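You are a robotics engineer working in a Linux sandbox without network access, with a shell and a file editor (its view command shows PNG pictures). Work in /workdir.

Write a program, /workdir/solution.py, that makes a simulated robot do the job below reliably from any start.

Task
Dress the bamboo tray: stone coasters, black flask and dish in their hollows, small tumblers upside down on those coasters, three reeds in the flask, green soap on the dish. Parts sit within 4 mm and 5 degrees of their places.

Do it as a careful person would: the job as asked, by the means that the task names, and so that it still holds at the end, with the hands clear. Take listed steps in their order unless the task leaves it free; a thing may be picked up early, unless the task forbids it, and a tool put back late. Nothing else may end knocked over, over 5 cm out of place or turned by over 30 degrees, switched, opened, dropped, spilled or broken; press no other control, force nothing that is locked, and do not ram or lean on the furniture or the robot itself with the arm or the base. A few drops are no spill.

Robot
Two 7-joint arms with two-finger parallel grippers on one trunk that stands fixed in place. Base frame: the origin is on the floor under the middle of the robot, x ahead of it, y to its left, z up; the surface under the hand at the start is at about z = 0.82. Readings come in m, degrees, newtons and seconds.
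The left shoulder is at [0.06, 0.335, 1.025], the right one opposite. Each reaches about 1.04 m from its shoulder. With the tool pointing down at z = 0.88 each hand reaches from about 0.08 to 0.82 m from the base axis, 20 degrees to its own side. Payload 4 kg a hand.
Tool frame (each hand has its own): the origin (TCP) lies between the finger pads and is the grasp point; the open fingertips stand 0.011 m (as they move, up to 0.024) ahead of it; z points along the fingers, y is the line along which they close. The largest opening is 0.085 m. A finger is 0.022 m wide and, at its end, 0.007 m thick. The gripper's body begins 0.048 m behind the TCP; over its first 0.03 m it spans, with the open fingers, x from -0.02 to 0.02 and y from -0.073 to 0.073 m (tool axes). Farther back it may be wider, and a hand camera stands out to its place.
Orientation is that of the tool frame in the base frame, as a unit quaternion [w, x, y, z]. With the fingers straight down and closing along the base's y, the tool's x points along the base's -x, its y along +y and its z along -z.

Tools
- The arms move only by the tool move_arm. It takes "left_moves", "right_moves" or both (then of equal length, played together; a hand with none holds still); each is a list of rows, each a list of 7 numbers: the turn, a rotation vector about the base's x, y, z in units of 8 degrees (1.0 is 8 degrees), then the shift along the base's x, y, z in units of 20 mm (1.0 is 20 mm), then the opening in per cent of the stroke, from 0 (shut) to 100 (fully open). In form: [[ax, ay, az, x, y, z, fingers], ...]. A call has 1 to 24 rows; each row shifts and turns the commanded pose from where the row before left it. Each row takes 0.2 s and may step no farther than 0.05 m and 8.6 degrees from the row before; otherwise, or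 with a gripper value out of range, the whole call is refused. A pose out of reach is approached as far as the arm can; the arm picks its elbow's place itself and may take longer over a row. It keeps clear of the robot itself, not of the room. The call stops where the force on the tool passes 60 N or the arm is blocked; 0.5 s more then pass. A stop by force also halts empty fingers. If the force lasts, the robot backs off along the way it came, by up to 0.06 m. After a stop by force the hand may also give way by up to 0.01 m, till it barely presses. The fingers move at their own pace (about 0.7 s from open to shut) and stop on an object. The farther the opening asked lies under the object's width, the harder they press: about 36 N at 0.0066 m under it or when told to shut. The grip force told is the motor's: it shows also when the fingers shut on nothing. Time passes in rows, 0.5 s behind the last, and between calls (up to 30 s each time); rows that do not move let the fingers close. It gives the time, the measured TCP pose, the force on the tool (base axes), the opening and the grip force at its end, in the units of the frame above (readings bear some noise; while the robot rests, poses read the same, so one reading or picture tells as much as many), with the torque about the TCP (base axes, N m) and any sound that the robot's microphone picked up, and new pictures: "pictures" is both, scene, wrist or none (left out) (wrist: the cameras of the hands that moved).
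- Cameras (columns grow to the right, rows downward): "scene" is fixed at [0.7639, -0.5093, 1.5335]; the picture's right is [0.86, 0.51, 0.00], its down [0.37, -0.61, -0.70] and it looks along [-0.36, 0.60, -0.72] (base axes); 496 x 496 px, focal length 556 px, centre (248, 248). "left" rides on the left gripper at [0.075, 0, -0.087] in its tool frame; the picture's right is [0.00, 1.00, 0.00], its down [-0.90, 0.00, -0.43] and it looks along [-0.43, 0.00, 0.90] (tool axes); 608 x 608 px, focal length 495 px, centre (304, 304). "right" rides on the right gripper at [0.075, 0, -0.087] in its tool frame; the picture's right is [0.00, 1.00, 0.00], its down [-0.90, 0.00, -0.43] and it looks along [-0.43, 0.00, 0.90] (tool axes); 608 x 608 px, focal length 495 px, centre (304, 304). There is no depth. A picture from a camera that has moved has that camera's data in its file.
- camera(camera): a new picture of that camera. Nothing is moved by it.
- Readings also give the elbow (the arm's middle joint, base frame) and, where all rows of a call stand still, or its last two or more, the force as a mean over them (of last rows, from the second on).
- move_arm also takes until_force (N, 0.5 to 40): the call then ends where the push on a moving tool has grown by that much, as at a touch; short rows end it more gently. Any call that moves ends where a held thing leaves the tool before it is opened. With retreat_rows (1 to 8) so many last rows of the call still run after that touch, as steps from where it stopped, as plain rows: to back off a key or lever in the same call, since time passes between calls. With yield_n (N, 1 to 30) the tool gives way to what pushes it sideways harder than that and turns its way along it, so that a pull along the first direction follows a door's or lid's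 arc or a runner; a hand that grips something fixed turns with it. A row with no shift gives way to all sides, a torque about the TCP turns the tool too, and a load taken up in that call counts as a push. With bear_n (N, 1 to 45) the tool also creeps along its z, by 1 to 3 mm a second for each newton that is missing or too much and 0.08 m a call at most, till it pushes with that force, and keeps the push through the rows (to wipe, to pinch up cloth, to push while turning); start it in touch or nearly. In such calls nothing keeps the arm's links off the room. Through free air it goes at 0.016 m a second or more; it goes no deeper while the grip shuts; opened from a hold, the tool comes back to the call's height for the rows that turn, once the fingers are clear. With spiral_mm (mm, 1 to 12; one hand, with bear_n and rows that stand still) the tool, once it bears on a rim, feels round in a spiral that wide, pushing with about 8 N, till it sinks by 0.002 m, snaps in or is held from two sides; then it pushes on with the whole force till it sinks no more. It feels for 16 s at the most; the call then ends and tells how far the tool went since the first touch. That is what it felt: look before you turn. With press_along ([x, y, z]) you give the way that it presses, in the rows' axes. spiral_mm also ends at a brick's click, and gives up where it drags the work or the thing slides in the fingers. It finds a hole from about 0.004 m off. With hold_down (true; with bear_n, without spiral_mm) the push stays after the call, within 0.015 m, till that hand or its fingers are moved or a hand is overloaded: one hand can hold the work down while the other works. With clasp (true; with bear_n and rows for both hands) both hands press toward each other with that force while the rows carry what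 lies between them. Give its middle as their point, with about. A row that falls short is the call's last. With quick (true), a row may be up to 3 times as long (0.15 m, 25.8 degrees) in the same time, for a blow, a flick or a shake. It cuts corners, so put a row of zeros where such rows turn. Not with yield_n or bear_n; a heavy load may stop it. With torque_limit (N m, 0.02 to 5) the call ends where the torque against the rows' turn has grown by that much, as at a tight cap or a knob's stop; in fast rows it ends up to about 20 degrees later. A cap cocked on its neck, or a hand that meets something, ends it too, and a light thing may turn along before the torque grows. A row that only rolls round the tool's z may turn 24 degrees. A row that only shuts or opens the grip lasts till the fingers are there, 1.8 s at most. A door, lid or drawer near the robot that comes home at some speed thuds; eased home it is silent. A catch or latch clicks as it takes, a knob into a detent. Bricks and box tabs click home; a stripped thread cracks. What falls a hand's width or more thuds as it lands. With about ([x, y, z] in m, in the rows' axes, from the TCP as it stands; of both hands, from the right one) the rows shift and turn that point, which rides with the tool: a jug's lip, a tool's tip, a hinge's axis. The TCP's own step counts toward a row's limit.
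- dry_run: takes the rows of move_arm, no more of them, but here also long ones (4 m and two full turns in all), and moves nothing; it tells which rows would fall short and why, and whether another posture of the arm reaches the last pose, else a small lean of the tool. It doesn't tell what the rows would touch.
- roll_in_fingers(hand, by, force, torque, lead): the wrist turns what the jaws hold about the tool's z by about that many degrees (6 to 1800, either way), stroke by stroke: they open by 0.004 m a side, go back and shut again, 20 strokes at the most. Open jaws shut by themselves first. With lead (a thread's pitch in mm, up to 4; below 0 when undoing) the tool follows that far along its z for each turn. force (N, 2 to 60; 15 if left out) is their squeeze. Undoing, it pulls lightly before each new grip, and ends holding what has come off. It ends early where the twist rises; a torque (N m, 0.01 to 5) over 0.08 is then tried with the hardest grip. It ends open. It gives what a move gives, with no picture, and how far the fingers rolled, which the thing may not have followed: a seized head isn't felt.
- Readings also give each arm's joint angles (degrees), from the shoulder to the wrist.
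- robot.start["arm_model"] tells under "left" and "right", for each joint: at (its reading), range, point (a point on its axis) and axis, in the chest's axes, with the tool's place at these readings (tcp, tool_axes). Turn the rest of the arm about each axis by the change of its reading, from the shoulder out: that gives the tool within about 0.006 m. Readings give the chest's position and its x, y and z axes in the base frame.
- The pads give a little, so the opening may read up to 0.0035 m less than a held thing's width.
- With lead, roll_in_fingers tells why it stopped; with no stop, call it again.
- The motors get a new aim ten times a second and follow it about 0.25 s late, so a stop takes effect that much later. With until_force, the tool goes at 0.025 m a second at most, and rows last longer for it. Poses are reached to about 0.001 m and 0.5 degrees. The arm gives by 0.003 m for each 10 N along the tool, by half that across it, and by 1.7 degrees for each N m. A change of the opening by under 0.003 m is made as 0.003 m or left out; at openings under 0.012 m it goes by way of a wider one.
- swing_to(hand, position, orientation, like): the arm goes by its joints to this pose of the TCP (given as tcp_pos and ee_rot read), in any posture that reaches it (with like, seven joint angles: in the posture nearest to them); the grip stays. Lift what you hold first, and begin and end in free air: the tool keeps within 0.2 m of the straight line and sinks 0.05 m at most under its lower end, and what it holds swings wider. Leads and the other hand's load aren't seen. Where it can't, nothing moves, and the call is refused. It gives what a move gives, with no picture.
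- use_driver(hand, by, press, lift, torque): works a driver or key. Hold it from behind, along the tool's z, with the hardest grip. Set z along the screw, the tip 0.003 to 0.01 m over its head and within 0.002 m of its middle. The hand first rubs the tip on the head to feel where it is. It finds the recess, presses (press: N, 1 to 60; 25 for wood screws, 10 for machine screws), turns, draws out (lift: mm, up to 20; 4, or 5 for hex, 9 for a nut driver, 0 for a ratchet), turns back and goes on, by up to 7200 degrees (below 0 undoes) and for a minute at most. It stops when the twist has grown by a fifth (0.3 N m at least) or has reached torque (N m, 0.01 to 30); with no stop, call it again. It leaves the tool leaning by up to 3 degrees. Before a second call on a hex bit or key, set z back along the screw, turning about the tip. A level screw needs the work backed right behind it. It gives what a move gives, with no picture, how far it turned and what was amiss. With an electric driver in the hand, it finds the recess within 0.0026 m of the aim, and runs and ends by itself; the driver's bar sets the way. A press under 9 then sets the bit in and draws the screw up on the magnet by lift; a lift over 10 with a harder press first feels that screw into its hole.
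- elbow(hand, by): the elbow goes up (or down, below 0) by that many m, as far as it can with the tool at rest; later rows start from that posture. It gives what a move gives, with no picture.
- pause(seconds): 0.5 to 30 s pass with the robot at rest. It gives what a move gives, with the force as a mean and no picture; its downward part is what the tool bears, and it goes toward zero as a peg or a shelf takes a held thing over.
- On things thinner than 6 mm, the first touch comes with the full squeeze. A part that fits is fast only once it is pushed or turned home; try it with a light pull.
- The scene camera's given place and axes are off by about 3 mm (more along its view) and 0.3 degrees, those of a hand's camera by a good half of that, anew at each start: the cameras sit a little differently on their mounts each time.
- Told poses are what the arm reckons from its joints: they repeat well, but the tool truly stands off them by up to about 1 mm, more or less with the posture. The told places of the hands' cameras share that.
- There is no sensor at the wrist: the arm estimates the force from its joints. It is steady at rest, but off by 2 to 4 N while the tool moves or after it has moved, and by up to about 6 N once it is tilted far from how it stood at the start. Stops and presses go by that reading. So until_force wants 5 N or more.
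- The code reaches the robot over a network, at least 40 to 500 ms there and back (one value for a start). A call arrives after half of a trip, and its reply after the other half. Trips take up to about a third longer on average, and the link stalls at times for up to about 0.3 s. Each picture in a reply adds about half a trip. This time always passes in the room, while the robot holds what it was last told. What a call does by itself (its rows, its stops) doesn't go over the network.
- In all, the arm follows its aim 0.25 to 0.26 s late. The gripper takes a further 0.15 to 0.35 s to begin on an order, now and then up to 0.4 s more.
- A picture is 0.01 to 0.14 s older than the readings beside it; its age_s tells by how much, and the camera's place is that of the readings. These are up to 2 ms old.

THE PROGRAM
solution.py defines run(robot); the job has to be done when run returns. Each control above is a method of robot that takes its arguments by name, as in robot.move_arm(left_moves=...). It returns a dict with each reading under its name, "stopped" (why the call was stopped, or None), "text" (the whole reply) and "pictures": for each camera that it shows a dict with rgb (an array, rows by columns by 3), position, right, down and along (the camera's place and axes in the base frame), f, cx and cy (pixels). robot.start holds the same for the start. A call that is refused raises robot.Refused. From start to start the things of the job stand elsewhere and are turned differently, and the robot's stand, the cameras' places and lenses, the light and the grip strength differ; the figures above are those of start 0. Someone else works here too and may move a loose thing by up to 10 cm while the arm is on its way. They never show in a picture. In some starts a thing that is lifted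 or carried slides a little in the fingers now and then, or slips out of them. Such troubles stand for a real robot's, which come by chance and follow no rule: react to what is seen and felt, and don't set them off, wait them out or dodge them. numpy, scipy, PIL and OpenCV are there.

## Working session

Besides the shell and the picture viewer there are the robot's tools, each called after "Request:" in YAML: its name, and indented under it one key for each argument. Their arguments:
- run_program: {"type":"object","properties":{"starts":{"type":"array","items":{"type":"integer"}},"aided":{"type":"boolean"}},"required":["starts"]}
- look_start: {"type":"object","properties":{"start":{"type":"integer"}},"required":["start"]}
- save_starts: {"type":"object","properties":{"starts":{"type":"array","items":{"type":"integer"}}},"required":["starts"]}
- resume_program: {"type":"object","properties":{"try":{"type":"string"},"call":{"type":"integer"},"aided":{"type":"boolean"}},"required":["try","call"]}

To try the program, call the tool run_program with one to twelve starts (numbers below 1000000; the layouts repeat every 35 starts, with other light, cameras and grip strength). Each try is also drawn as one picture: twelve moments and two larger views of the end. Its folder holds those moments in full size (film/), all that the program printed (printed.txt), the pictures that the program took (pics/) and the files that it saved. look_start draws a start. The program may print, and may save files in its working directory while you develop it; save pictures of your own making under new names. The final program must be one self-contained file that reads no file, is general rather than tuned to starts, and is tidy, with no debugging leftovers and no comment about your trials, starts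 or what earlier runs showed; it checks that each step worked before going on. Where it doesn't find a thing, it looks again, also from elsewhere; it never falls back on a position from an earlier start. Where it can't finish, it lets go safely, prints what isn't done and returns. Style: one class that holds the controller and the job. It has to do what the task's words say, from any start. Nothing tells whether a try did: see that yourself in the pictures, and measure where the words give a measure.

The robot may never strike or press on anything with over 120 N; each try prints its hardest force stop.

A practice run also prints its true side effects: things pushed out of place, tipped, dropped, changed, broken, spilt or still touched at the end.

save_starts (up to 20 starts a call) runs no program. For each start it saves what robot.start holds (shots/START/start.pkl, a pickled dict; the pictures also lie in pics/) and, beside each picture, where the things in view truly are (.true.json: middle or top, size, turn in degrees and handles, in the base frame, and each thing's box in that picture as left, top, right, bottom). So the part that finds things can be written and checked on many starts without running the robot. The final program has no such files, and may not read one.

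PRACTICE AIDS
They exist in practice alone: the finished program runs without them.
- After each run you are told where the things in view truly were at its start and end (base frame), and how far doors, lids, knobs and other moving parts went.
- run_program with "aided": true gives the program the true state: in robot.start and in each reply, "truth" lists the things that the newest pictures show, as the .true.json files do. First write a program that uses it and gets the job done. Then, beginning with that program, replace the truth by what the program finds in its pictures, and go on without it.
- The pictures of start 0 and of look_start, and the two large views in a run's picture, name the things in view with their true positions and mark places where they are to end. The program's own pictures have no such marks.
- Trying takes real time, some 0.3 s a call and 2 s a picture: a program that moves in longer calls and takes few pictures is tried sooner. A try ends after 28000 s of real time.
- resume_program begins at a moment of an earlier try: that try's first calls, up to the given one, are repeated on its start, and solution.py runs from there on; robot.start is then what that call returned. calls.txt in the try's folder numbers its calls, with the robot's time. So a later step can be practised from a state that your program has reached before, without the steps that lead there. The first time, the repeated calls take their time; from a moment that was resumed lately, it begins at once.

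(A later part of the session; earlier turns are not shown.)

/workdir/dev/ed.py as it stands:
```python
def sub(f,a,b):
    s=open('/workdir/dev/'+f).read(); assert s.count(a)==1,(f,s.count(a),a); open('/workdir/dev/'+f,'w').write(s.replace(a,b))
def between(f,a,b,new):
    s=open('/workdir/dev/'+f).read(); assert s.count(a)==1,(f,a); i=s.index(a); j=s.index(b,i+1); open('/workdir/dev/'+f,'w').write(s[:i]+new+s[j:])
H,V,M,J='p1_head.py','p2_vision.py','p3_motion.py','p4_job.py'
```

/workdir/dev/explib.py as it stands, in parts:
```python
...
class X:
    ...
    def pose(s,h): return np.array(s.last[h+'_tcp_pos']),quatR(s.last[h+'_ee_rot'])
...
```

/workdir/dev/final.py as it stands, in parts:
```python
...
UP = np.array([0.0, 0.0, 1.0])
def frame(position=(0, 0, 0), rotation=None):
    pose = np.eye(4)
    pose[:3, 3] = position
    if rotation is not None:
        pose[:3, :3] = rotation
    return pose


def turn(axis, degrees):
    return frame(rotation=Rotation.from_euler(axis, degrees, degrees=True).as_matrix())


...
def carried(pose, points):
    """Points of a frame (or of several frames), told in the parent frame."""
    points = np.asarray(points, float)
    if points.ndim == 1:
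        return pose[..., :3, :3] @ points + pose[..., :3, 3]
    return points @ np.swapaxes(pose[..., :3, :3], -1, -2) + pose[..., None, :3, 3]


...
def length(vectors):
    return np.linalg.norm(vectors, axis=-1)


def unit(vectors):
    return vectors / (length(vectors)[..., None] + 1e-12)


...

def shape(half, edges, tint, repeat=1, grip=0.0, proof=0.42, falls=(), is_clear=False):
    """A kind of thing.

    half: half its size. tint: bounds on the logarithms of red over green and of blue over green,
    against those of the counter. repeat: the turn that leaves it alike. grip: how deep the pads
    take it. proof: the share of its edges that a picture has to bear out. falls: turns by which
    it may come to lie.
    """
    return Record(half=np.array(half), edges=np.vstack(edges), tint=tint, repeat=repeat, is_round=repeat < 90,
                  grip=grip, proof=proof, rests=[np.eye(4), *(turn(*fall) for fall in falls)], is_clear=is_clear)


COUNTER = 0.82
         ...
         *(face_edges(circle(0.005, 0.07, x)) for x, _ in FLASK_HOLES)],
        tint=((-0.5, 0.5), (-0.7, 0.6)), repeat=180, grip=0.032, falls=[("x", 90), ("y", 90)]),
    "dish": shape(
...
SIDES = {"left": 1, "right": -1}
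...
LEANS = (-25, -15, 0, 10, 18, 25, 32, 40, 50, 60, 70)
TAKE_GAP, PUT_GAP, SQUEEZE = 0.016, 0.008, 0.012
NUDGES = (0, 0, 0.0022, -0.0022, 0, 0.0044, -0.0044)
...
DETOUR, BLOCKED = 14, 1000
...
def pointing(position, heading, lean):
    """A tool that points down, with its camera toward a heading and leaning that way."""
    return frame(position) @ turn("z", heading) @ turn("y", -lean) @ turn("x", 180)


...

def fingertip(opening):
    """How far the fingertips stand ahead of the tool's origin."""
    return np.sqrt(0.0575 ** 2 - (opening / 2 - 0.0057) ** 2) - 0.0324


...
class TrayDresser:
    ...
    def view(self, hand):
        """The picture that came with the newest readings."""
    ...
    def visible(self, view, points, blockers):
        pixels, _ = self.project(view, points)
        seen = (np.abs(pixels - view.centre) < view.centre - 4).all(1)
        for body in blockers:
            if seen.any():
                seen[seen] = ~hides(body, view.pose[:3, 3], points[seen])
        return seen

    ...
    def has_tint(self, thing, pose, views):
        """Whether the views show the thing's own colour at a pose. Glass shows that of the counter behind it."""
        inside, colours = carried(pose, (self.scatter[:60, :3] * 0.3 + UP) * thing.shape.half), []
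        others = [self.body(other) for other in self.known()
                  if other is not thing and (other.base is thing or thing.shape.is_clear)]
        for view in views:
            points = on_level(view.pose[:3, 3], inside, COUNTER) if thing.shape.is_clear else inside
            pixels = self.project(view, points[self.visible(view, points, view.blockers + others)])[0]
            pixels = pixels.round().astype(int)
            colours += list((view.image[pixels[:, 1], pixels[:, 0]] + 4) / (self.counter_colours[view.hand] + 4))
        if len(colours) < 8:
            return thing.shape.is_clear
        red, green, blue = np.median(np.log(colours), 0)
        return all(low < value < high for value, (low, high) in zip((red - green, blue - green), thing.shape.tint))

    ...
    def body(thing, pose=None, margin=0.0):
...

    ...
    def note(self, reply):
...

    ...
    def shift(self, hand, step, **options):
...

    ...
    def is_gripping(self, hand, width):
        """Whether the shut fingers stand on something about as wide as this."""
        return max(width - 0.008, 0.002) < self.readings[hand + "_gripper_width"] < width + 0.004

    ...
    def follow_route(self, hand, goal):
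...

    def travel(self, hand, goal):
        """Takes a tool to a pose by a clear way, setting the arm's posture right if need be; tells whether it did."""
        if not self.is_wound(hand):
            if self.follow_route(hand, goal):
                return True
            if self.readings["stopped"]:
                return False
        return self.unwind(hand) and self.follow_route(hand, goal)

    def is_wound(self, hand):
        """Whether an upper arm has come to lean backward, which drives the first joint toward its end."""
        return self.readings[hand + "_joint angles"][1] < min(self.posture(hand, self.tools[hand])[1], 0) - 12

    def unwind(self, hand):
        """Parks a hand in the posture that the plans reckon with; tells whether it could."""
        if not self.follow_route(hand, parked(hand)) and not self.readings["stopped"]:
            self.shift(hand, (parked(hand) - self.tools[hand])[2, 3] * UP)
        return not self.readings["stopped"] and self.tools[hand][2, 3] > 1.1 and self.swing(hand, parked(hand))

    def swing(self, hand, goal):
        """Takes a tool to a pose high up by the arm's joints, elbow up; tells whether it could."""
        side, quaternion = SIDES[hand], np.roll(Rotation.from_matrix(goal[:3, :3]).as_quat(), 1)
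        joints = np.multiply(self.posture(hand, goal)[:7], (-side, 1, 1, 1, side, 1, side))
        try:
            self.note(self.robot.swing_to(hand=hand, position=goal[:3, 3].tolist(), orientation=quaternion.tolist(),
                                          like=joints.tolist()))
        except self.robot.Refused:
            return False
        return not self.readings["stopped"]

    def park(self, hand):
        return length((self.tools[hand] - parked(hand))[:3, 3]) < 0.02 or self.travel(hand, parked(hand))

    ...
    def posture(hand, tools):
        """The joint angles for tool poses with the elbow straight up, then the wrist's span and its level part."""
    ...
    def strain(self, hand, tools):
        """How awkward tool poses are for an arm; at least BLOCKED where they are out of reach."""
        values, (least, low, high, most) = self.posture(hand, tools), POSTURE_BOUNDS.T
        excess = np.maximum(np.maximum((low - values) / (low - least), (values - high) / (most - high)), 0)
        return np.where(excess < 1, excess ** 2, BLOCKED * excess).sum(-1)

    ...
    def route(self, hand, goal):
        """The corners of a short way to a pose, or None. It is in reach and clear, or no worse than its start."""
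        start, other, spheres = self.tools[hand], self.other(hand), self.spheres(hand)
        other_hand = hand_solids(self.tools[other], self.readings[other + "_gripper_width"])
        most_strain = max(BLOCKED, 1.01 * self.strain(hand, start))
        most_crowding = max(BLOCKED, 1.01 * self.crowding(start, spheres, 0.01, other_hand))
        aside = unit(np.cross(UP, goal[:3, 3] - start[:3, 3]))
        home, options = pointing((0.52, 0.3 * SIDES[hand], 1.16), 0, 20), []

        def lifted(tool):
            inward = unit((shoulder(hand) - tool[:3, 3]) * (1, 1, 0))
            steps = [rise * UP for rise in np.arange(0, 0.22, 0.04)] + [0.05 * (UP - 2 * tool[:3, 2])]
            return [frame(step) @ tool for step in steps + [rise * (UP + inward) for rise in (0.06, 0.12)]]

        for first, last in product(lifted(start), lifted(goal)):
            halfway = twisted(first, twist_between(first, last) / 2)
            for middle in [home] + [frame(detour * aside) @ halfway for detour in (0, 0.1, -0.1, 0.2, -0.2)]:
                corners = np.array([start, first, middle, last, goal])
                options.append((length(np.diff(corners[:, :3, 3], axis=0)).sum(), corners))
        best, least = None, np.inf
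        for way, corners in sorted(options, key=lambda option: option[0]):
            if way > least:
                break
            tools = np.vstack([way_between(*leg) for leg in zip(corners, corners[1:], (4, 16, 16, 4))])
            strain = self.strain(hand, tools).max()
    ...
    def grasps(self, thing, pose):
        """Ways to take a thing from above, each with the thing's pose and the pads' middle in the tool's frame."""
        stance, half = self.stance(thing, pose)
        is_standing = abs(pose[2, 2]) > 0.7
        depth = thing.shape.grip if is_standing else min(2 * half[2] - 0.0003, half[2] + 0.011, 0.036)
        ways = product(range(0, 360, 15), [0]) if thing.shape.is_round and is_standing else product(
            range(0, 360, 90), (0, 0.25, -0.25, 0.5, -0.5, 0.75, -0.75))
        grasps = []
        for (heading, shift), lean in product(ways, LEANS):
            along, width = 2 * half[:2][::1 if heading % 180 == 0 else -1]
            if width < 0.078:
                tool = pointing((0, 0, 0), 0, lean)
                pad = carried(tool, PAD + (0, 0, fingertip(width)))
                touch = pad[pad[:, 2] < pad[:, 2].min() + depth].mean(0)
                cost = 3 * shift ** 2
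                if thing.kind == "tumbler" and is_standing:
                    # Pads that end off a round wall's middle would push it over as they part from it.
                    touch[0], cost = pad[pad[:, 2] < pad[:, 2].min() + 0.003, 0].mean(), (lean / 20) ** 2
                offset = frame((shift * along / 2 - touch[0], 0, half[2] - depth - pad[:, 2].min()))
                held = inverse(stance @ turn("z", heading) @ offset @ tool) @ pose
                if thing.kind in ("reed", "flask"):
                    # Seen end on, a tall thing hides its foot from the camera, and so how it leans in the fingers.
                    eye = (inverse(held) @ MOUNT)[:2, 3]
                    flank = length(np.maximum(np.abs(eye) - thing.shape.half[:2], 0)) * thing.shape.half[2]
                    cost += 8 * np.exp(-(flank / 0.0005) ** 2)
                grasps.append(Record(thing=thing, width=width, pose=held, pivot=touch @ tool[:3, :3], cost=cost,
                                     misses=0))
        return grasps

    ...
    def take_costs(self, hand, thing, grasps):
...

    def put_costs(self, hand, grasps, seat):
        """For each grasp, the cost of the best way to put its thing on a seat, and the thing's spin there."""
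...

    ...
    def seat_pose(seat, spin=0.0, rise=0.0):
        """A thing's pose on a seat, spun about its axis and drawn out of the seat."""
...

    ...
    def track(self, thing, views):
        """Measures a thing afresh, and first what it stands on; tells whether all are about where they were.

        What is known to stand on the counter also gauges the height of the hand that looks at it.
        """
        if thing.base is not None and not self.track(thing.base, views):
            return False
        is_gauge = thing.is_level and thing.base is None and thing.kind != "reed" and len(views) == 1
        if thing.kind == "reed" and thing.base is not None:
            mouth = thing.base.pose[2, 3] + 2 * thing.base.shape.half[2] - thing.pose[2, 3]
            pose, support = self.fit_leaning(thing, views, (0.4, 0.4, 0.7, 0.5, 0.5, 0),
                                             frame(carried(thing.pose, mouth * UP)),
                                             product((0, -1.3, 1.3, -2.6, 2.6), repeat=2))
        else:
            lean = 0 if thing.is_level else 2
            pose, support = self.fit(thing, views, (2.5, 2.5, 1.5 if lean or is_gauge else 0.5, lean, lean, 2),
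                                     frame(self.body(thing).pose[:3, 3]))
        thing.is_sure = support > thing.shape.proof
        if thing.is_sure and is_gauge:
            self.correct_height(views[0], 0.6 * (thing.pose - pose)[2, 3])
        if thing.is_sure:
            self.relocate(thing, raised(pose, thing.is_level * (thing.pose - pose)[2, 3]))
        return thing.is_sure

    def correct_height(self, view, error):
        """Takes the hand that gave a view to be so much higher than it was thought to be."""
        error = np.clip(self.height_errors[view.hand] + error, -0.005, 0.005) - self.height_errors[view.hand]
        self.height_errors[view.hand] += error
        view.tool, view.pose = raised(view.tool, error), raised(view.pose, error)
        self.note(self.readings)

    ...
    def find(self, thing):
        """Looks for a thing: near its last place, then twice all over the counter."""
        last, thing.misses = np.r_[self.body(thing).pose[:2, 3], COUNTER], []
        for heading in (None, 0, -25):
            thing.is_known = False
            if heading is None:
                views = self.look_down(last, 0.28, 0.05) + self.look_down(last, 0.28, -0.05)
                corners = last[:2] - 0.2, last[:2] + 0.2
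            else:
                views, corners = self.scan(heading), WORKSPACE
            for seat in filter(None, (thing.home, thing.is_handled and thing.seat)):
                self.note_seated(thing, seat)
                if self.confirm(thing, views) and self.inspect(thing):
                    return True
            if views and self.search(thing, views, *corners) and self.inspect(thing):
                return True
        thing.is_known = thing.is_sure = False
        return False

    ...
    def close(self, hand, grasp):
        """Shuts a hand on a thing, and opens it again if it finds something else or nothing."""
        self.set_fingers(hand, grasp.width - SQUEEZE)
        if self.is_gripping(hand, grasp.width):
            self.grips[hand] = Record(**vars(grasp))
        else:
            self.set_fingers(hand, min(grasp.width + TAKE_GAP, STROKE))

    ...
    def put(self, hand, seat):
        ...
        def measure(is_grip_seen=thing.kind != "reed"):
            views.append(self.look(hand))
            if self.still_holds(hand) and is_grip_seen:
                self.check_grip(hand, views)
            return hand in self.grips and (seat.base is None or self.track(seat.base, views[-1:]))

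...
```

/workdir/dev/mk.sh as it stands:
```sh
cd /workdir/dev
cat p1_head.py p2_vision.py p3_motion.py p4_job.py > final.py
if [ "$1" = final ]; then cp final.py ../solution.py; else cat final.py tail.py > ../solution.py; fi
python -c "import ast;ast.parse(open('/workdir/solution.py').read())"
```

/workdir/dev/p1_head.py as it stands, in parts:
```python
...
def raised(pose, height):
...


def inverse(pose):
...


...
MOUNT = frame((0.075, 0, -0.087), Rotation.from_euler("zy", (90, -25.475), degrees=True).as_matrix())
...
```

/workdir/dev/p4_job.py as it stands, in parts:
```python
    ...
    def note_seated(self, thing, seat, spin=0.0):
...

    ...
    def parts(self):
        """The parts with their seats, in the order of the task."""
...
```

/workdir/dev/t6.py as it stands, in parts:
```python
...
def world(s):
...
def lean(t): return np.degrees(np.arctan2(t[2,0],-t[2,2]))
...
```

```bash
cd /workdir/dev && cat > x.py <<'E'
from ed import *
sub(H,'''def fingertip(opening):''','''def ready(hand):
    """A tool's pose high over the counter, where the arm is at ease."""
    return pointing((0.59, 0.32 * SIDES[hand], 1.16), 0, 20)


def fingertip(opening):''')
between(M,'''    def travel(self, hand, goal):''','''    def is_wound''','''    def travel(self, hand, goal):
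        """Takes a tool to a pose by a clear way, setting the arm's posture right if need be; tells whether it did."""
        if self.follow_route(hand, goal) and (hand in self.grips or not self.is_wound(hand)):
            return True
        if not self.readings["stopped"]:
            self.unwind(hand)
        return not self.readings["stopped"] and self.follow_route(hand, goal)

''')
between(M,'''    def unwind(self, hand):''','''    def park(self''','''    def unwind(self, hand):
        """Raises a hand and gives its arm the posture that the plans reckon with."""
        if not self.follow_route(hand, ready(hand)) and not self.readings["stopped"]:
            self.shift(hand, (ready(hand) - self.tools[hand])[2, 3] * UP)
        if not self.readings["stopped"] and self.tools[hand][2, 3] > 1.1:
            self.swing(hand, ready(hand))

    def swing(self, hand, goal):
        """Takes a tool to a pose high up by the arm's joints, elbow up, if the robot finds a way."""
        side, quaternion = SIDES[hand], np.roll(Rotation.from_matrix(goal[:3, :3]).as_quat(), 1)
        joints = np.multiply(self.posture(hand, goal)[:7], (-side, 1, 1, 1, side, 1, side))
        with suppress(self.robot.Refused):
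            self.note(self.robot.swing_to(hand=hand, position=goal[:3, 3].tolist(), orientation=quaternion.tolist(),
                                          like=joints.tolist()))

''')
sub(M,'''        return np.where(excess < 1, excess ** 2, BLOCKED * excess).sum(-1)''','''        return np.where(excess < 1, excess ** 2 + 4 * excess ** 16, BLOCKED * excess).sum(-1)''')
sub(M,'''most_strain = max(BLOCKED, 1.01''','''most_strain = max(1.1 * BLOCKED, 1.01''')
sub(M,'''        aside = unit(np.cross(UP, goal[:3, 3] - start[:3, 3]))
        home, options = pointing((0.52, 0.3 * SIDES[hand], 1.16), 0, 20), []
''','''        aside, options = unit(np.cross(UP, goal[:3, 3] - start[:3, 3])), []
''')
between(M,'''            steps = [rise * UP for rise in np.arange(0, 0.22''','''        for first, last in product(lifted''','''            ways = [(0, 0), (0.06, 1), (0.12, 1), *product((0.04, 0.08, 0.13, 0.2), (0, 0.45))]
            steps = [rise * (UP + slant * inward) for rise, slant in ways] + [0.05 * (UP - 2 * tool[:3, 2])]
            return [frame(step) @ tool for step in steps]

''')
sub(M,'''for middle in [home] + [''','''for middle in [ready(hand)] + [''')
sub(M,'''        return max(width - 0.008, 0.002) < self.readings[hand + "_gripper_width"] < width + 0.004''','''        return (max(width - 0.008, 0.002) < self.readings[hand + "_gripper_width"] < width + 0.004
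                and self.readings[hand + "_finger_force"] > 5)''')
between(M,'''                if thing.kind == "tumbler" and is_standing:''','''                offset = frame(''','''                if thing.kind in ("tumbler", "flask") and is_standing:
                    # Pads that end off a tall thing's middle would push it over as they part from it.
                    touch[0] = pad[pad[:, 2] < pad[:, 2].min() + 0.003, 0].mean()
                    cost = (lean / 20) ** 2 + 12 * shift ** 2
''')
sub(H,'''def shape(half, edges, tint, repeat=1, grip=0.0, proof=0.42, falls=(), is_clear=False):''','''def shape(half, edges, tint, repeat=1, grip=0.0, squeeze=0.012, proof=0.42, falls=(), is_clear=False):''')
sub(H,'''    take it. proof: the share of its edges that a picture has to bear out. falls: turns by which
    it may come to lie.
''','''    take it. squeeze: how far under its width they are told to shut. proof: the share of its edges
    that a picture has to bear out. falls: turns by which it may come to lie.
''')
sub(H,'''                  grip=grip, proof=proof, rests=[np.eye(4), *(turn(*fall) for fall in falls)], is_clear=is_clear)''','''                  grip=grip, squeeze=squeeze, proof=proof, rests=[np.eye(4), *(turn(*fall) for fall in falls)],
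                  is_clear=is_clear)''')
sub(H,'''repeat=180, grip=0.032, falls''','''repeat=180, grip=0.032, squeeze=0.003, falls''')
sub(H,'''TAKE_GAP, PUT_GAP, SQUEEZE = 0.016, 0.008, 0.012''','''TAKE_GAP, PUT_GAP = 0.016, 0.008''')
sub(J,'''grasp.width - SQUEEZE''','''grasp.width - grasp.thing.shape.squeeze''')
sub(V,'''        inside, colours = carried(pose, (self.scatter[:60, :3] * 0.3 + UP) * thing.shape.half), []
''','''        spread, colours = 0.3 if thing.shape.is_round else 0.42, []
        inside = carried(pose, (self.scatter[:60, :3] * spread + UP) * thing.shape.half)
''')
sub(J,'''        if thing.base is not None and not self.track(thing.base, views):''','''        if not self.track_base(thing.base, views):''')
sub(J,'''    def correct_height(self''','''    def track_base(self, base, views):
        """Tracks what a thing stands on. If the fingers mostly hide it, it only goes along with its own base."""
        if base is None:
            return True
        top = carried(base.pose, (self.scatter[:, :3] * (0.5, 0.5, 0) + 2 * UP) * base.shape.half)
        is_hidden = all(self.visible(view, top, view.blockers).mean() < 0.6 for view in views)
        return self.track(base.base if is_hidden and base.base else base, views)

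    def correct_height(self''')
sub(J,'''(seat.base is None or self.track(seat.base, views[-1:]))''','''self.track_base(seat.base, views[-1:])''')
sub(J,'''        last, thing.misses = np.r_[self.body(thing).pose[:2, 3], COUNTER], []
''','''        last, thing.misses = np.r_[self.body(thing).pose[:2, 3], COUNTER], []
        seats = [seat for seat in (thing.home, thing.is_handled and thing.seat)
                 if seat and length(self.seat_pose(seat)[:2, 3] - last[:2]) < 0.06]
''')
sub(J,'''            for seat in filter(None, (thing.home, thing.is_handled and thing.seat)):''','''            for seat in seats:''')
E
python x.py; sh mk.sh; awk 'length>120{print FILENAME": "FNR}' final.py; python t6.py 0 1 2 3 4 9 13 14 16 20 28 32 33
```

```text
0 0.63 c:L0.1/18 c:R0.1/18 f:L0.5/10* d:R2.9/10 t:L2.4/25* t:R0.8/10* r:L0.1/18 r:L0.6/32 r:R0.5/25 s:L0.3/25 6s
1 0.77 c:L5.5/18 c:R1.3/25 f:L13.0/50* d:R12.0/50* t:R2.3/25* t:L2.7/25* r:R1.4/25 r:L3.7/56 r:R1.3/25 s:R0.3/25 3s
2 0.80 c:R1.0/32 c:L2.1/40 f:R5.4/25* d:R2.9/32* t:L1.5/18* t:L2.4/25* r:L2.3/50 r:R3.2/19 r:L3.5/44 s:L0.4/32 3s
3 0.63 c:R0.0/18 c:L0.1/18 f:R0.5/10* d:R3.3/10 t:L1.2/10* t:L0.8/10* r:R0.2/18 r:R0.9/18 r:R0.3/20 s:R0.3/25 7s
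4 truth incomplete 11
9 0.74 c:L0.0/18 c:L0.1/18 f:R1.3/18* d:R5.5/18* t:R1.4/18* t:R1.7/18* r:R0.5/25 r:L2.4/31 r:R1.0/25 s:R0.2/25 4s
13 0.68 c:L0.0/18 c:L0.1/18 f:R0.5/10* d:R3.3/18 t:R0.8/10* t:L1.3/18* r:R0.2/18 r:R1.3/18 r:R0.7/25 s:R0.4/25 6s
14 0.64 c:R0.3/10 c:R0.2/18 f:R0.5/10* d:R3.3/10 t:R0.8/10* t:L0.8/10* r:R0.2/18 r:R0.7/12 r:R0.4/20 s:R0.7/18 7s
16 0.78 c:L2.7/18 c:R0.5/32 f:R16.4/0* d:R4.4/10* t:R2.3/25* t:L2.6/25* r:R1.2/25 r:L3.8/56 r:R1.4/25 s:R0.4/25 3s
20 0.79 c:L0.2/18 c:L0.1/25 f:L4.6/25* d:R3.7/18* t:R2.0/18* t:R3.6/18* r:L2.5/50 r:L2.6/31 r:L3.5/50 s:R0.3/25 3s
28 0.79 c:L0.1/25 c:L0.4/32 f:R3.5/18* d:R4.6/10* t:R2.5/25* t:L3.0/25* r:R2.7/50 r:R4.1/44 r:R1.5/25 s:R0.3/25 3s
32 0.77 c:L0.1/25 c:L0.4/25 f:R16.1/0* d:R6.2/40 t:R2.2/25* t:L2.6/25* r:R0.9/25 r:L3.7/56 r:R1.2/25 s:R0.1/25 3s
33 0.79 c:L0.1/25 c:R0.4/32 f:R10.4/25* d:R5.1/10* t:L3.9/32* t:L3.0/25* r:L2.4/50 r:L3.7/56 r:R1.5/25 s:R0.2/25 3s
```

```bash
cd /workdir/dev && cat > x.py <<'E'
from t6 import *
for s,kind in((16,'flask'),(32,'flask'),(1,'flask'),(1,'dish')):
    D=world(s)
    for th in D.parts():
        if th.kind==kind: break
        D.note_seated(th,th.seat)
    G=D.grasps(th,th.pose); out=[]
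    for h in SIDES:
        tc=D.take_costs(h,th,G); pc,sp=D.put_costs(h,G,th.seat)
        for g,a,b,spin in zip(G,tc,pc,sp):
            if a+b<100:
                t=D.seat_pose(th.seat,spin)@inverse(g.pose); eye=(inverse(g.pose)@MOUNT)[:2,3]
                out.append((a+b,'%s lean %d w%.0f own %.1f take %.1f put %.1f (strain %.1f span %.3f) flank %.0f off %.0f'%(h[0],round(lean(t)),g.width*1000,g.cost,a-g.cost,b,D.strain(h,raised(t,.09)),D.posture(h,raised(t,.09))[7],1000*length(np.maximum(abs(eye)-th.shape.half[:2],0)),1000*length(carried(inverse(g.pose),g.pivot)[:2]))))
    print(s,kind,*['%.1f %s'%o for o in sorted(out)[:5]],sep='\n   ')
E
python x.py
```

```text
16
   flask
   16.6 r lean 25 w54 own 12.1 take 4.2 put 0.3 (strain 0.0 span 0.667) flank 3 off 9
   16.8 r lean 32 w54 own 11.3 take 3.7 put 1.8 (strain 0.0 span 0.633) flank 0 off 5
   19.0 r lean 25 w54 own 16.3 take 1.9 put 0.7 (strain 0.0 span 0.663) flank 0 off 13
   19.9 r lean 32 w54 own 13.6 take 2.5 put 3.9 (strain 0.0 span 0.629) flank 0 off 9
32
   flask
   17.9 r lean 25 w54 own 12.1 take 4.8 put 1.0 (strain 0.0 span 0.665) flank 3 off 9
   19.8 r lean 25 w54 own 16.3 take 2.2 put 1.2 (strain 0.0 span 0.661) flank 0 off 13
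   21.2 r lean 32 w54 own 11.3 take 5.2 put 4.7 (strain 0.0 span 0.632) flank 0 off 5
   21.9 l lean 32 w54 own 11.3 take 3.6 put 7.0 (strain 2.2 span 0.720) flank 0 off 5
1
   flask
   13.0 l lean 50 w54 own 10.2 take 1.6 put 1.2 (strain 0.0 span 0.640) flank 14 off 5
   13.6 l lean 50 w54 own 10.9 take 1.5 put 1.3 (strain 0.0 span 0.637) flank 18 off 9
   14.1 l lean 60 w54 own 9.1 take 2.6 put 2.5 (strain 0.2 span 0.609) flank 31 off 0
   14.6 l lean 50 w54 own 11.6 take 1.9 put 1.1 (strain 0.0 span 0.643) flank 9 off 0
   14.9 l lean 40 w54 own 12.8 take 1.7 put 0.5 (strain 0.0 span 0.681) flank 0 off 4
1
   dish
   12.0 r lean 50 w76 own 0.2 take 4.5 put 7.3 (strain 3.0 span 0.722) flank 1 off 7
   12.1 r lean 50 w76 own 0.0 take 5.2 put 6.9 (strain 2.6 span 0.721) flank 0 off 0
   12.6 r lean 50 w76 own 0.8 take 4.0 put 7.8 (strain 3.5 span 0.722) flank 8 off 14
   12.7 r lean 50 w76 own 0.2 take 5.9 put 6.6 (strain 2.4 span 0.720) flank 0 off 7
   13.7 r lean 50 w76 own 0.8 take 6.6 put 6.4 (strain 2.1 span 0.720) flank 0 off 14
```

Request:
run_program:
  starts: [86,102,36,46,18,21,23,25,26,27]
  aided: true

```text
start 86: the program ran to its end; ended at 627 s after 254 calls; force stops 0; side effects: none; picture: runs/017_start86/film.png
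truly, at the start (base frame, m): bamboo tray middle [0.783, -0.073, 0.827], turned -90.0 degrees; stone coaster middle [0.686, 0.181, 0.825], turned -163.0 degrees; small tumbler middle [0.637, 0.287, 0.859], turned 64.0 degrees; stone coaster middle [0.684, -0.011, 0.825], turned -6.0 degrees; small tumbler middle [0.595, 0.007, 0.859], turned 82.0 degrees; scent flask middle [0.66, -0.09, 0.855], turned -84.0 degrees; thick reed middle [0.66, -0.149, 0.911], turned -96.0 degrees; thick reed middle [0.657, -0.18, 0.911], turned -96.0 degrees; thick reed middle [0.654, -0.212, 0.911], turned -96.0 degrees; small dish middle [0.556, -0.158, 0.827], turned 114.0 degrees; soap cake middle [0.557, -0.28, 0.828], turned 91.0 degrees; reed stand middle [0.659, -0.182, 0.837], turned -96.0 degrees
truly, at the end (base frame, m): bamboo tray middle [0.783, -0.073, 0.827], turned -90.0 degrees; stone coaster middle [0.783, -0.032, 0.836], turned -165.0 degrees; small tumbler middle [0.782, -0.032, 0.881], turned 11.0 degrees; stone coaster middle [0.784, 0.053, 0.836], turned 23.0 degrees; small tumbler middle [0.783, 0.053, 0.881], turned -112.0 degrees; scent flask middle [0.783, -0.116, 0.866], turned -90.0 degrees; thick reed middle [0.783, -0.116, 0.931], turned -150.0 degrees; thick reed middle [0.782, -0.095, 0.931], turned -16.0 degrees; thick reed middle [0.783, -0.135, 0.931], turned -60.0 degrees; small dish middle [0.783, -0.199, 0.838], turned 90.0 degrees; soap cake middle [0.783, -0.199, 0.851], turned 166.0 degrees
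truly, parts that move: hair dryer switch slides from 0 (shut) to 16 (open) mm: -0 at the start, -0 to -0 on the way, -0 at the end
The tray is dressed.

start 102: the program ran to its end; ended at 585 s after 259 calls; force stops 0; side effects: none; picture: runs/017_start102/film.png
truly, at the start (base frame, m): bamboo tray middle [0.772, -0.053, 0.827], turned -92.0 degrees; stone coaster middle [0.656, 0.308, 0.825], turned 11.0 degrees; small tumbler middle [0.563, 0.101, 0.859], turned -97.0 degrees; stone coaster middle [0.663, 0.21, 0.825], turned -34.0 degrees; small tumbler middle [0.588, 0.012, 0.859], turned 102.0 degrees; scent flask middle [0.66, -0.075, 0.855], turned -76.0 degrees; thick reed middle [0.668, -0.137, 0.911], turned -91.0 degrees; thick reed middle [0.668, -0.169, 0.911], turned -91.0 degrees; thick reed middle [0.667, -0.201, 0.911], turned -91.0 degrees; small dish middle [0.579, -0.257, 0.827], turned 58.0 degrees; soap cake middle [0.745, -0.326, 0.828], turned 179.0 degrees; reed stand middle [0.67, -0.171, 0.837], turned -91.0 degrees
truly, at the end (base frame, m): bamboo tray middle [0.772, -0.053, 0.827], turned -92.0 degrees; stone coaster middle [0.774, -0.011, 0.836], turned 23.0 degrees; small tumbler middle [0.773, -0.012, 0.881], turned 135.0 degrees; stone coaster middle [0.777, 0.073, 0.836], turned -21.0 degrees; small tumbler middle [0.777, 0.073, 0.881], turned -45.0 degrees; scent flask middle [0.77, -0.095, 0.866], turned -92.0 degrees; thick reed middle [0.77, -0.095, 0.931], turned -154.0 degrees; thick reed middle [0.771, -0.075, 0.931], turned -17.0 degrees; thick reed middle [0.769, -0.115, 0.931], turned -61.0 degrees; small dish middle [0.766, -0.179, 0.838], turned 87.0 degrees; soap cake middle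 [0.766, -0.18, 0.851], turned 174.0 degrees
The tray is dressed.

start 36: the program ran to its end; ended at 551 s after 244 calls; force stops 0; side effects: none; picture: runs/017_start36/film.png
truly, at the start (base frame, m): bamboo tray middle [0.774, -0.041, 0.827], turned -91.0 degrees; stone coaster middle [0.673, 0.105, 0.825], turned -90.0 degrees; small tumbler middle [0.595, 0.1, 0.859], turned 97.0 degrees; stone coaster middle [0.636, 0.011, 0.825], turned -83.0 degrees; small tumbler middle [0.61, 0.189, 0.859], turned -88.0 degrees; scent flask middle [0.66, -0.091, 0.855], turned -75.0 degrees; thick reed middle [0.666, -0.161, 0.911], turned -85.0 degrees; thick reed middle [0.669, -0.192, 0.911], turned -85.0 degrees; thick reed middle [0.671, -0.224, 0.911], turned -85.0 degrees; small dish middle [0.584, -0.171, 0.827], turned -99.0 degrees; soap cake middle [0.574, -0.274, 0.828], turned 158.0 degrees; reed stand middle [0.671, -0.194, 0.837], turned -85.0 degrees
truly, at the end (base frame, m): bamboo tray middle [0.774, -0.041, 0.827], turned -91.0 degrees; stone coaster middle [0.778, 0.085, 0.836], turned -107.0 degrees; small tumbler middle [0.777, 0.085, 0.881], turned -68.0 degrees; stone coaster middle [0.775, 0.0, 0.836], turned -99.0 degrees; small tumbler middle [0.775, 0.0, 0.881], turned 117.0 degrees; scent flask middle [0.773, -0.083, 0.866], turned -91.0 degrees; thick reed middle [0.773, -0.083, 0.931], turned -153.0 degrees; thick reed middle [0.774, -0.063, 0.931], turned -16.0 degrees; thick reed middle [0.774, -0.104, 0.931], turned -61.0 degrees; small dish middle [0.77, -0.167, 0.838], turned -91.0 degrees; soap cake middle [0.772, -0.166, 0.851], turned -128.0 degrees
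truly, parts that move: hair dryer switch slides from 0 (shut) to 16 (open) mm: -0 at the start, -0 to -0 on the way, -0 at the end
The tray is dressed.

start 46: the program ran to its end; ended at 799 s after 300 calls; force stops 0; side effects: none; picture: runs/017_start46/film.png
truly, at the start (base frame, m): bamboo tray middle [0.67, 0.06, 0.827], turned -90.0 degrees; stone coaster middle [0.593, 0.36, 0.825], turned -87.0 degrees; small tumbler middle [0.461, 0.233, 0.859], turned -155.0 degrees; stone coaster middle [0.689, -0.205, 0.825], turned 5.0 degrees; small tumbler middle [0.512, 0.127, 0.859], turned 129.0 degrees; scent flask middle [0.448, -0.002, 0.855], turned -176.0 degrees; thick reed middle [0.556, -0.037, 0.911], turned -86.0 degrees; thick reed middle [0.559, -0.069, 0.911], turned -86.0 degrees; thick reed middle [0.561, -0.101, 0.911], turned -86.0 degrees; small dish middle [0.582, -0.181, 0.827], turned -142.0 degrees; soap cake middle [0.577, -0.287, 0.828], turned -113.0 degrees; reed stand middle [0.561, -0.07, 0.837], turned -86.0 degrees
truly, at the end (base frame, m): bamboo tray middle [0.67, 0.06, 0.827], turned -90.0 degrees; stone coaster middle [0.671, 0.186, 0.836], turned -160.0 degrees; small tumbler middle [0.67, 0.103, 0.881], turned 145.0 degrees; stone coaster middle [0.671, 0.102, 0.836], turned 66.0 degrees; small tumbler middle [0.672, 0.186, 0.881], turned -112.0 degrees; scent flask middle [0.671, 0.017, 0.866], turned -90.0 degrees; thick reed middle [0.671, 0.018, 0.931], turned -33.0 degrees; thick reed middle [0.671, -0.003, 0.931], turned -105.0 degrees; thick reed middle [0.671, 0.038, 0.931], turned -150.0 degrees; small dish middle [0.67, -0.065, 0.838], turned -90.0 degrees; soap cake middle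 [0.67, -0.066, 0.851], turned -127.0 degrees; drinking glass middle [0.633, -0.492, 0.864], turned -83.0 degrees
truly, parts that move: hair dryer switch slides from 0 (shut) to 16 (open) mm: -0 at the start, -0 to -0 on the way, -0 at the end; bamboo box drawer slides from 0 (shut) to 150 (open) mm: 0 at the start, 0 to 0 on the way, 0 at the end
The tray is dressed.

start 18: the program ran to its end; ended at 561 s after 238 calls; force stops 0; side effects: none; picture: runs/017_start18/film.png
truly, at the start (base frame, m): bamboo tray middle [0.686, -0.11, 0.827], turned -90.0 degrees; stone coaster middle [0.66, 0.141, 0.825], turned 116.0 degrees; small tumbler middle [0.453, 0.1, 0.859], turned -80.0 degrees; stone coaster middle [0.573, -0.045, 0.825], turned -90.0 degrees; small tumbler middle [0.485, -0.031, 0.859], turned 142.0 degrees; scent flask middle [0.552, 0.065, 0.855], turned -145.0 degrees; thick reed middle [0.595, -0.251, 0.911], turned -101.0 degrees; thick reed middle [0.589, -0.282, 0.911], turned -101.0 degrees; thick reed middle [0.583, -0.314, 0.911], turned -101.0 degrees; small dish middle [0.504, -0.359, 0.827], turned 6.0 degrees; soap cake middle [0.557, -0.159, 0.828], turned 23.0 degrees; reed stand middle [0.59, -0.284, 0.837], turned -101.0 degrees; hair dryer middle [0.836, 0.195, 0.857], turned -90.0 degrees
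truly, at the end (base frame, m): bamboo tray middle [0.686, -0.11, 0.827], turned -90.0 degrees; stone coaster middle [0.687, 0.016, 0.836], turned -170.0 degrees; small tumbler middle [0.686, -0.068, 0.881], turned 140.0 degrees; stone coaster middle [0.687, -0.068, 0.836], turned -165.0 degrees; small tumbler middle [0.686, 0.017, 0.881], turned -98.0 degrees; scent flask middle [0.687, -0.151, 0.866], turned 90.0 degrees; thick reed middle [0.687, -0.151, 0.931], turned -159.0 degrees; thick reed middle [0.687, -0.131, 0.931], turned -130.0 degrees; thick reed middle [0.687, -0.172, 0.931], turned -15.0 degrees; small dish middle [0.686, -0.236, 0.838], turned 90.0 degrees; soap cake middle [0.687, -0.235, 0.851], turned -6.0 degrees; drinking glass middle [0.633, -0.642, 0.864], turned -83.0 degrees; cleaning cloth middle [0.547, 0.848, 0.823], its own corners [[0.437, 0.963, 0.823], [0.431, 0.745, 0.823], [0.651, 0.738, 0.823], [0.657, 0.955, 0.823]], 100% lying open
truly, parts that move: hair dryer switch slides from 0 (shut) to 16 (open) mm: -0 at the start, -0 to -0 on the way, -0 at the end; top supply drawer slides from 0 (shut) to 360 (open) mm: 0 at the start, 0 to 0 on the way, 0 at the end
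The tray is dressed.

start 21: the program ran to its end; ended at 553 s after 247 calls; force stops 0; side effects: none; picture: runs/017_start21/film.png
truly, at the start (base frame, m): bamboo tray middle [0.735, -0.1, 0.827], turned -90.0 degrees; stone coaster middle [0.565, 0.07, 0.825], turned -104.0 degrees; small tumbler middle [0.531, 0.198, 0.859], turned 100.0 degrees; stone coaster middle [0.619, -0.132, 0.825], turned 20.0 degrees; small tumbler middle [0.515, -0.096, 0.859], turned -48.0 degrees; scent flask middle [0.66, -0.411, 0.855], turned -6.0 degrees; thick reed middle [0.625, -0.211, 0.911], turned -90.0 degrees; thick reed middle [0.625, -0.243, 0.911], turned -90.0 degrees; thick reed middle [0.625, -0.275, 0.911], turned -90.0 degrees; small dish middle [0.526, -0.304, 0.827], turned -70.0 degrees; soap cake middle [0.742, -0.377, 0.828], turned 60.0 degrees; reed stand middle [0.627, -0.245, 0.837], turned -90.0 degrees; spent reed middle [0.9, -0.002, 0.917], turned -90.0 degrees; hair dryer middle [0.886, 0.195, 0.857], turned -90.0 degrees
truly, at the end (base frame, m): bamboo tray middle [0.735, -0.1, 0.827], turned -90.0 degrees; stone coaster middle [0.735, 0.025, 0.836], turned -150.0 degrees; small tumbler middle [0.735, -0.058, 0.881], turned -40.0 degrees; stone coaster middle [0.735, -0.059, 0.836], turned 36.0 degrees; small tumbler middle [0.735, 0.026, 0.881], turned 20.0 degrees; scent flask middle [0.735, -0.142, 0.866], turned 90.0 degrees; thick reed middle [0.735, -0.121, 0.931], turned -45.0 degrees; thick reed middle [0.735, -0.162, 0.931], turned -135.0 degrees; thick reed middle [0.736, -0.141, 0.931], turned -149.0 degrees; small dish middle [0.735, -0.226, 0.838], turned 90.0 degrees; soap cake middle [0.735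, -0.225, 0.851], turned 60.0 degrees; drinking glass middle [0.683, -0.642, 0.864], turned -83.0 degrees
truly, parts that move: hair dryer switch slides from 0 (shut) to 16 (open) mm: -0 at the start, -0 to -0 on the way, -0 at the end; bamboo box drawer slides from 0 (shut) to 150 (open) mm: 0 at the start, 0 to 0 on the way, 0 at the end
The tray is dressed.

start 23: the program ran to its end; ended at 569 s after 259 calls; force stops 0; side effects: none; picture: runs/017_start23/film.png
truly, at the start (base frame, m): bamboo tray middle [0.677, -0.003, 0.827], turned -89.0 degrees; stone coaster middle [0.639, 0.274, 0.825], turned 84.0 degrees; small tumbler middle [0.53, 0.25, 0.859], turned 148.0 degrees; stone coaster middle [0.504, -0.026, 0.825], turned 10.0 degrees; small tumbler middle [0.568, 0.13, 0.859], turned -8.0 degrees; scent flask middle [0.486, 0.14, 0.855], turned -8.0 degrees; thick reed middle [0.567, -0.149, 0.911], turned -80.0 degrees; thick reed middle [0.573, -0.18, 0.911], turned -80.0 degrees; thick reed middle [0.578, -0.212, 0.911], turned -80.0 degrees; small dish middle [0.486, -0.147, 0.827], turned 97.0 degrees; soap cake middle [0.465, 0.06, 0.828], turned -177.0 degrees; drinking glass middle [0.633, -0.542, 0.864], turned -83.0 degrees
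truly, at the end (base frame, m): bamboo tray middle [0.677, -0.003, 0.827], turned -89.0 degrees; stone coaster middle [0.675, 0.123, 0.836], turned 69.0 degrees; small tumbler middle [0.675, 0.038, 0.881], turned -115.0 degrees; stone coaster middle [0.677, 0.039, 0.836], turned 40.0 degrees; small tumbler middle [0.675, 0.123, 0.881], turned 9.0 degrees; scent flask middle [0.677, -0.046, 0.866], turned 90.0 degrees; thick reed middle [0.677, -0.046, 0.931], turned -44.0 degrees; thick reed middle [0.677, -0.066, 0.931], turned -105.0 degrees; thick reed middle [0.678, -0.026, 0.931], turned -44.0 degrees; small dish middle [0.679, -0.129, 0.838], turned -89.0 degrees; soap cake middle [0.68, -0.129, 0.851], turned -147.0 degrees; drinking glass middle [0.633, -0.542, 0.864], turned -83.0 degrees
truly, parts that move: hair dryer switch slides from 0 (shut) to 16 (open) mm: -0 at the start, -0 to -0 on the way, -0 at the end
The tray is dressed.

start 25: the program ran to its end; ended at 650 s after 263 calls; force stops 0; side effects: none; picture: runs/017_start25/film.png
truly, at the start (base frame, m): bamboo tray middle [0.685, -0.05, 0.827], turned -90.0 degrees; stone coaster middle [0.572, 0.121, 0.825], turned -105.0 degrees; small tumbler middle [0.642, 0.231, 0.859], turned 48.0 degrees; stone coaster middle [0.573, 0.014, 0.825], turned -82.0 degrees; small tumbler middle [0.439, -0.066, 0.859], turned 11.0 degrees; scent flask middle [0.489, 0.116, 0.855], turned 1.0 degrees; thick reed middle [0.558, -0.141, 0.911], turned -103.0 degrees; thick reed middle [0.55, -0.173, 0.911], turned -103.0 degrees; thick reed middle [0.543, -0.204, 0.911], turned -103.0 degrees; small dish middle [0.539, -0.299, 0.827], turned -51.0 degrees; soap cake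 middle [0.536, -0.079, 0.828], turned 156.0 degrees; reed stand middle [0.552, -0.175, 0.837], turned -103.0 degrees; hair dryer middle [0.836, 0.245, 0.857], turned -90.0 degrees; paper coaster middle [0.815, -0.202, 0.82], turned -111.0 degrees
truly, at the end (base frame, m): bamboo tray middle [0.685, -0.05, 0.827], turned -90.0 degrees; stone coaster middle [0.685, 0.076, 0.836], turned -104.0 degrees; small tumbler middle [0.685, 0.076, 0.881], turned -75.0 degrees; stone coaster middle [0.685, -0.008, 0.836], turned -127.0 degrees; small tumbler middle [0.684, -0.008, 0.881], turned 41.0 degrees; scent flask middle [0.685, -0.092, 0.866], turned -90.0 degrees; thick reed middle [0.686, -0.092, 0.931], turned -166.0 degrees; thick reed middle [0.685, -0.072, 0.931], turned -135.0 degrees; thick reed middle [0.686, -0.113, 0.931], turned -3.0 degrees; small dish middle [0.685, -0.176, 0.838], turned 90.0 degrees; soap cake middle [0.684, -0.176, 0.851], turned 96.0 degrees; drinking glass middle [0.633, -0.592, 0.864], turned -83.0 degrees
truly, parts that move: hair dryer switch slides from 0 (shut) to 16 (open) mm: -0 at the start, -0 to -0 on the way, -0 at the end
The tray is dressed.

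start 26: the program ran to its end; ended at 625 s after 262 calls; force stops 0; side effects: none; picture: runs/017_start26/film.png
truly, at the start (base frame, m): bamboo tray middle [0.685, 0.05, 0.827], turned -90.0 degrees; stone coaster middle [0.679, 0.322, 0.825], turned 174.0 degrees; small tumbler middle [0.451, 0.224, 0.859], turned -70.0 degrees; stone coaster middle [0.544, 0.004, 0.825], turned -119.0 degrees; small tumbler middle [0.469, 0.136, 0.859], turned 75.0 degrees; scent flask middle [0.501, -0.211, 0.855], turned 88.0 degrees; thick reed middle [0.596, -0.08, 0.911], turned -93.0 degrees; thick reed middle [0.595, -0.112, 0.911], turned -93.0 degrees; thick reed middle [0.593, -0.144, 0.911], turned -93.0 degrees; small dish middle [0.516, -0.108, 0.827], turned 165.0 degrees; soap cake middle [0.434, 0.012, 0.828], turned -100.0 degrees; reed stand middle [0.597, -0.114, 0.837], turned -93.0 degrees; hair dryer middle [0.836, 0.345, 0.857], turned -90.0 degrees; spent reed middle [0.85, 0.148, 0.917], turned -90.0 degrees; hair dryer switch middle [0.857, 0.298, 0.869], slid to -0.0 (shut 0.0, open 0.016)
truly, at the end (base frame, m): bamboo tray middle [0.685, 0.05, 0.827], turned -90.0 degrees; stone coaster middle [0.685, 0.177, 0.836], turned 174.0 degrees; small tumbler middle [0.685, 0.092, 0.881], turned 84.0 degrees; stone coaster middle [0.684, 0.091, 0.836], turned -90.0 degrees; small tumbler middle [0.685, 0.176, 0.881], turned -45.0 degrees; scent flask middle [0.685, 0.008, 0.866], turned 90.0 degrees; thick reed middle [0.684, 0.029, 0.931], turned -150.0 degrees; thick reed middle [0.685, -0.012, 0.931], turned -104.0 degrees; thick reed middle [0.684, 0.009, 0.931], turned -150.0 degrees; small dish middle [0.685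, -0.076, 0.838], turned -90.0 degrees; soap cake middle [0.686, -0.076, 0.851], turned -160.0 degrees; drinking glass middle [0.633, -0.492, 0.864], turned -83.0 degrees
truly, parts that move: hair dryer switch slides from 0 (shut) to 16 (open) mm: -0 at the start, -0 to -0 on the way, -0 at the end; bamboo box drawer slides from 0 (shut) to 150 (open) mm: 0 at the start, 0 to 0 on the way, 0 at the end
The tray is dressed.

start 27: the program ran to its end; ended at 2262 s after 879 calls; force stops 0; side effects: gt stand tipped; picture: runs/017_start27/film.png
truly, at the start (base frame, m): bamboo tray middle [0.735, 0.1, 0.827], turned -90.0 degrees; stone coaster middle [0.648, 0.346, 0.825], turned 48.0 degrees; small tumbler middle [0.543, 0.263, 0.859], turned -90.0 degrees; stone coaster middle [0.628, 0.243, 0.825], turned 16.0 degrees; small tumbler middle [0.528, 0.164, 0.859], turned -113.0 degrees; scent flask middle [0.634, 0.138, 0.855], turned -26.0 degrees; thick reed middle [0.611, 0.018, 0.911], turned -89.0 degrees; thick reed middle [0.612, -0.014, 0.911], turned -89.0 degrees; thick reed middle [0.613, -0.046, 0.911], turned -89.0 degrees; small dish middle [0.519, -0.007, 0.827], turned -56.0 degrees; soap cake middle [0.714, -0.189, 0.828], turned 6.0 degrees; reed stand middle [0.614, -0.015, 0.837], turned -89.0 degrees
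truly, at the end (base frame, m): bamboo tray middle [0.735, 0.1, 0.827], turned -90.0 degrees; stone coaster middle [0.735, 0.142, 0.836], turned 34.0 degrees; small tumbler middle [0.735, 0.226, 0.881], turned 120.0 degrees; stone coaster middle [0.735, 0.226, 0.836], turned 60.0 degrees; small tumbler middle [0.736, 0.141, 0.881], turned 113.0 degrees; scent flask middle [0.736, 0.058, 0.866], turned -90.0 degrees; thick reed middle [0.736, 0.057, 0.931], turned 170.0 degrees; thick reed middle [0.755, 0.001, 0.838], turned -74.0 degrees; thick reed middle [0.749, -0.03, 0.838], turned 95.0 degrees; small dish middle [0.545, 0.249, 0.827], turned -2.0 degrees; soap cake middle [0.714, -0.189, 0.828], turned 6.0 degrees
truly, parts that move: hair dryer switch slides from 0 (shut) to 16 (open) mm: -0 at the start, -0 to -0 on the way, -0 at the end; top supply drawer slides from 0 (shut) to 360 (open) mm: 0 at the start, 0 to 0 on the way, 0 at the end; bamboo box drawer slides from 0 (shut) to 150 (open) mm: 0 at the start, 0 to 0 on the way, 0 at the end
Not done: a dish isn't seen to be in its place; a reed isn't seen to be in its place; a reed isn't seen to be in its place; a soap isn't seen to be in its place.
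```

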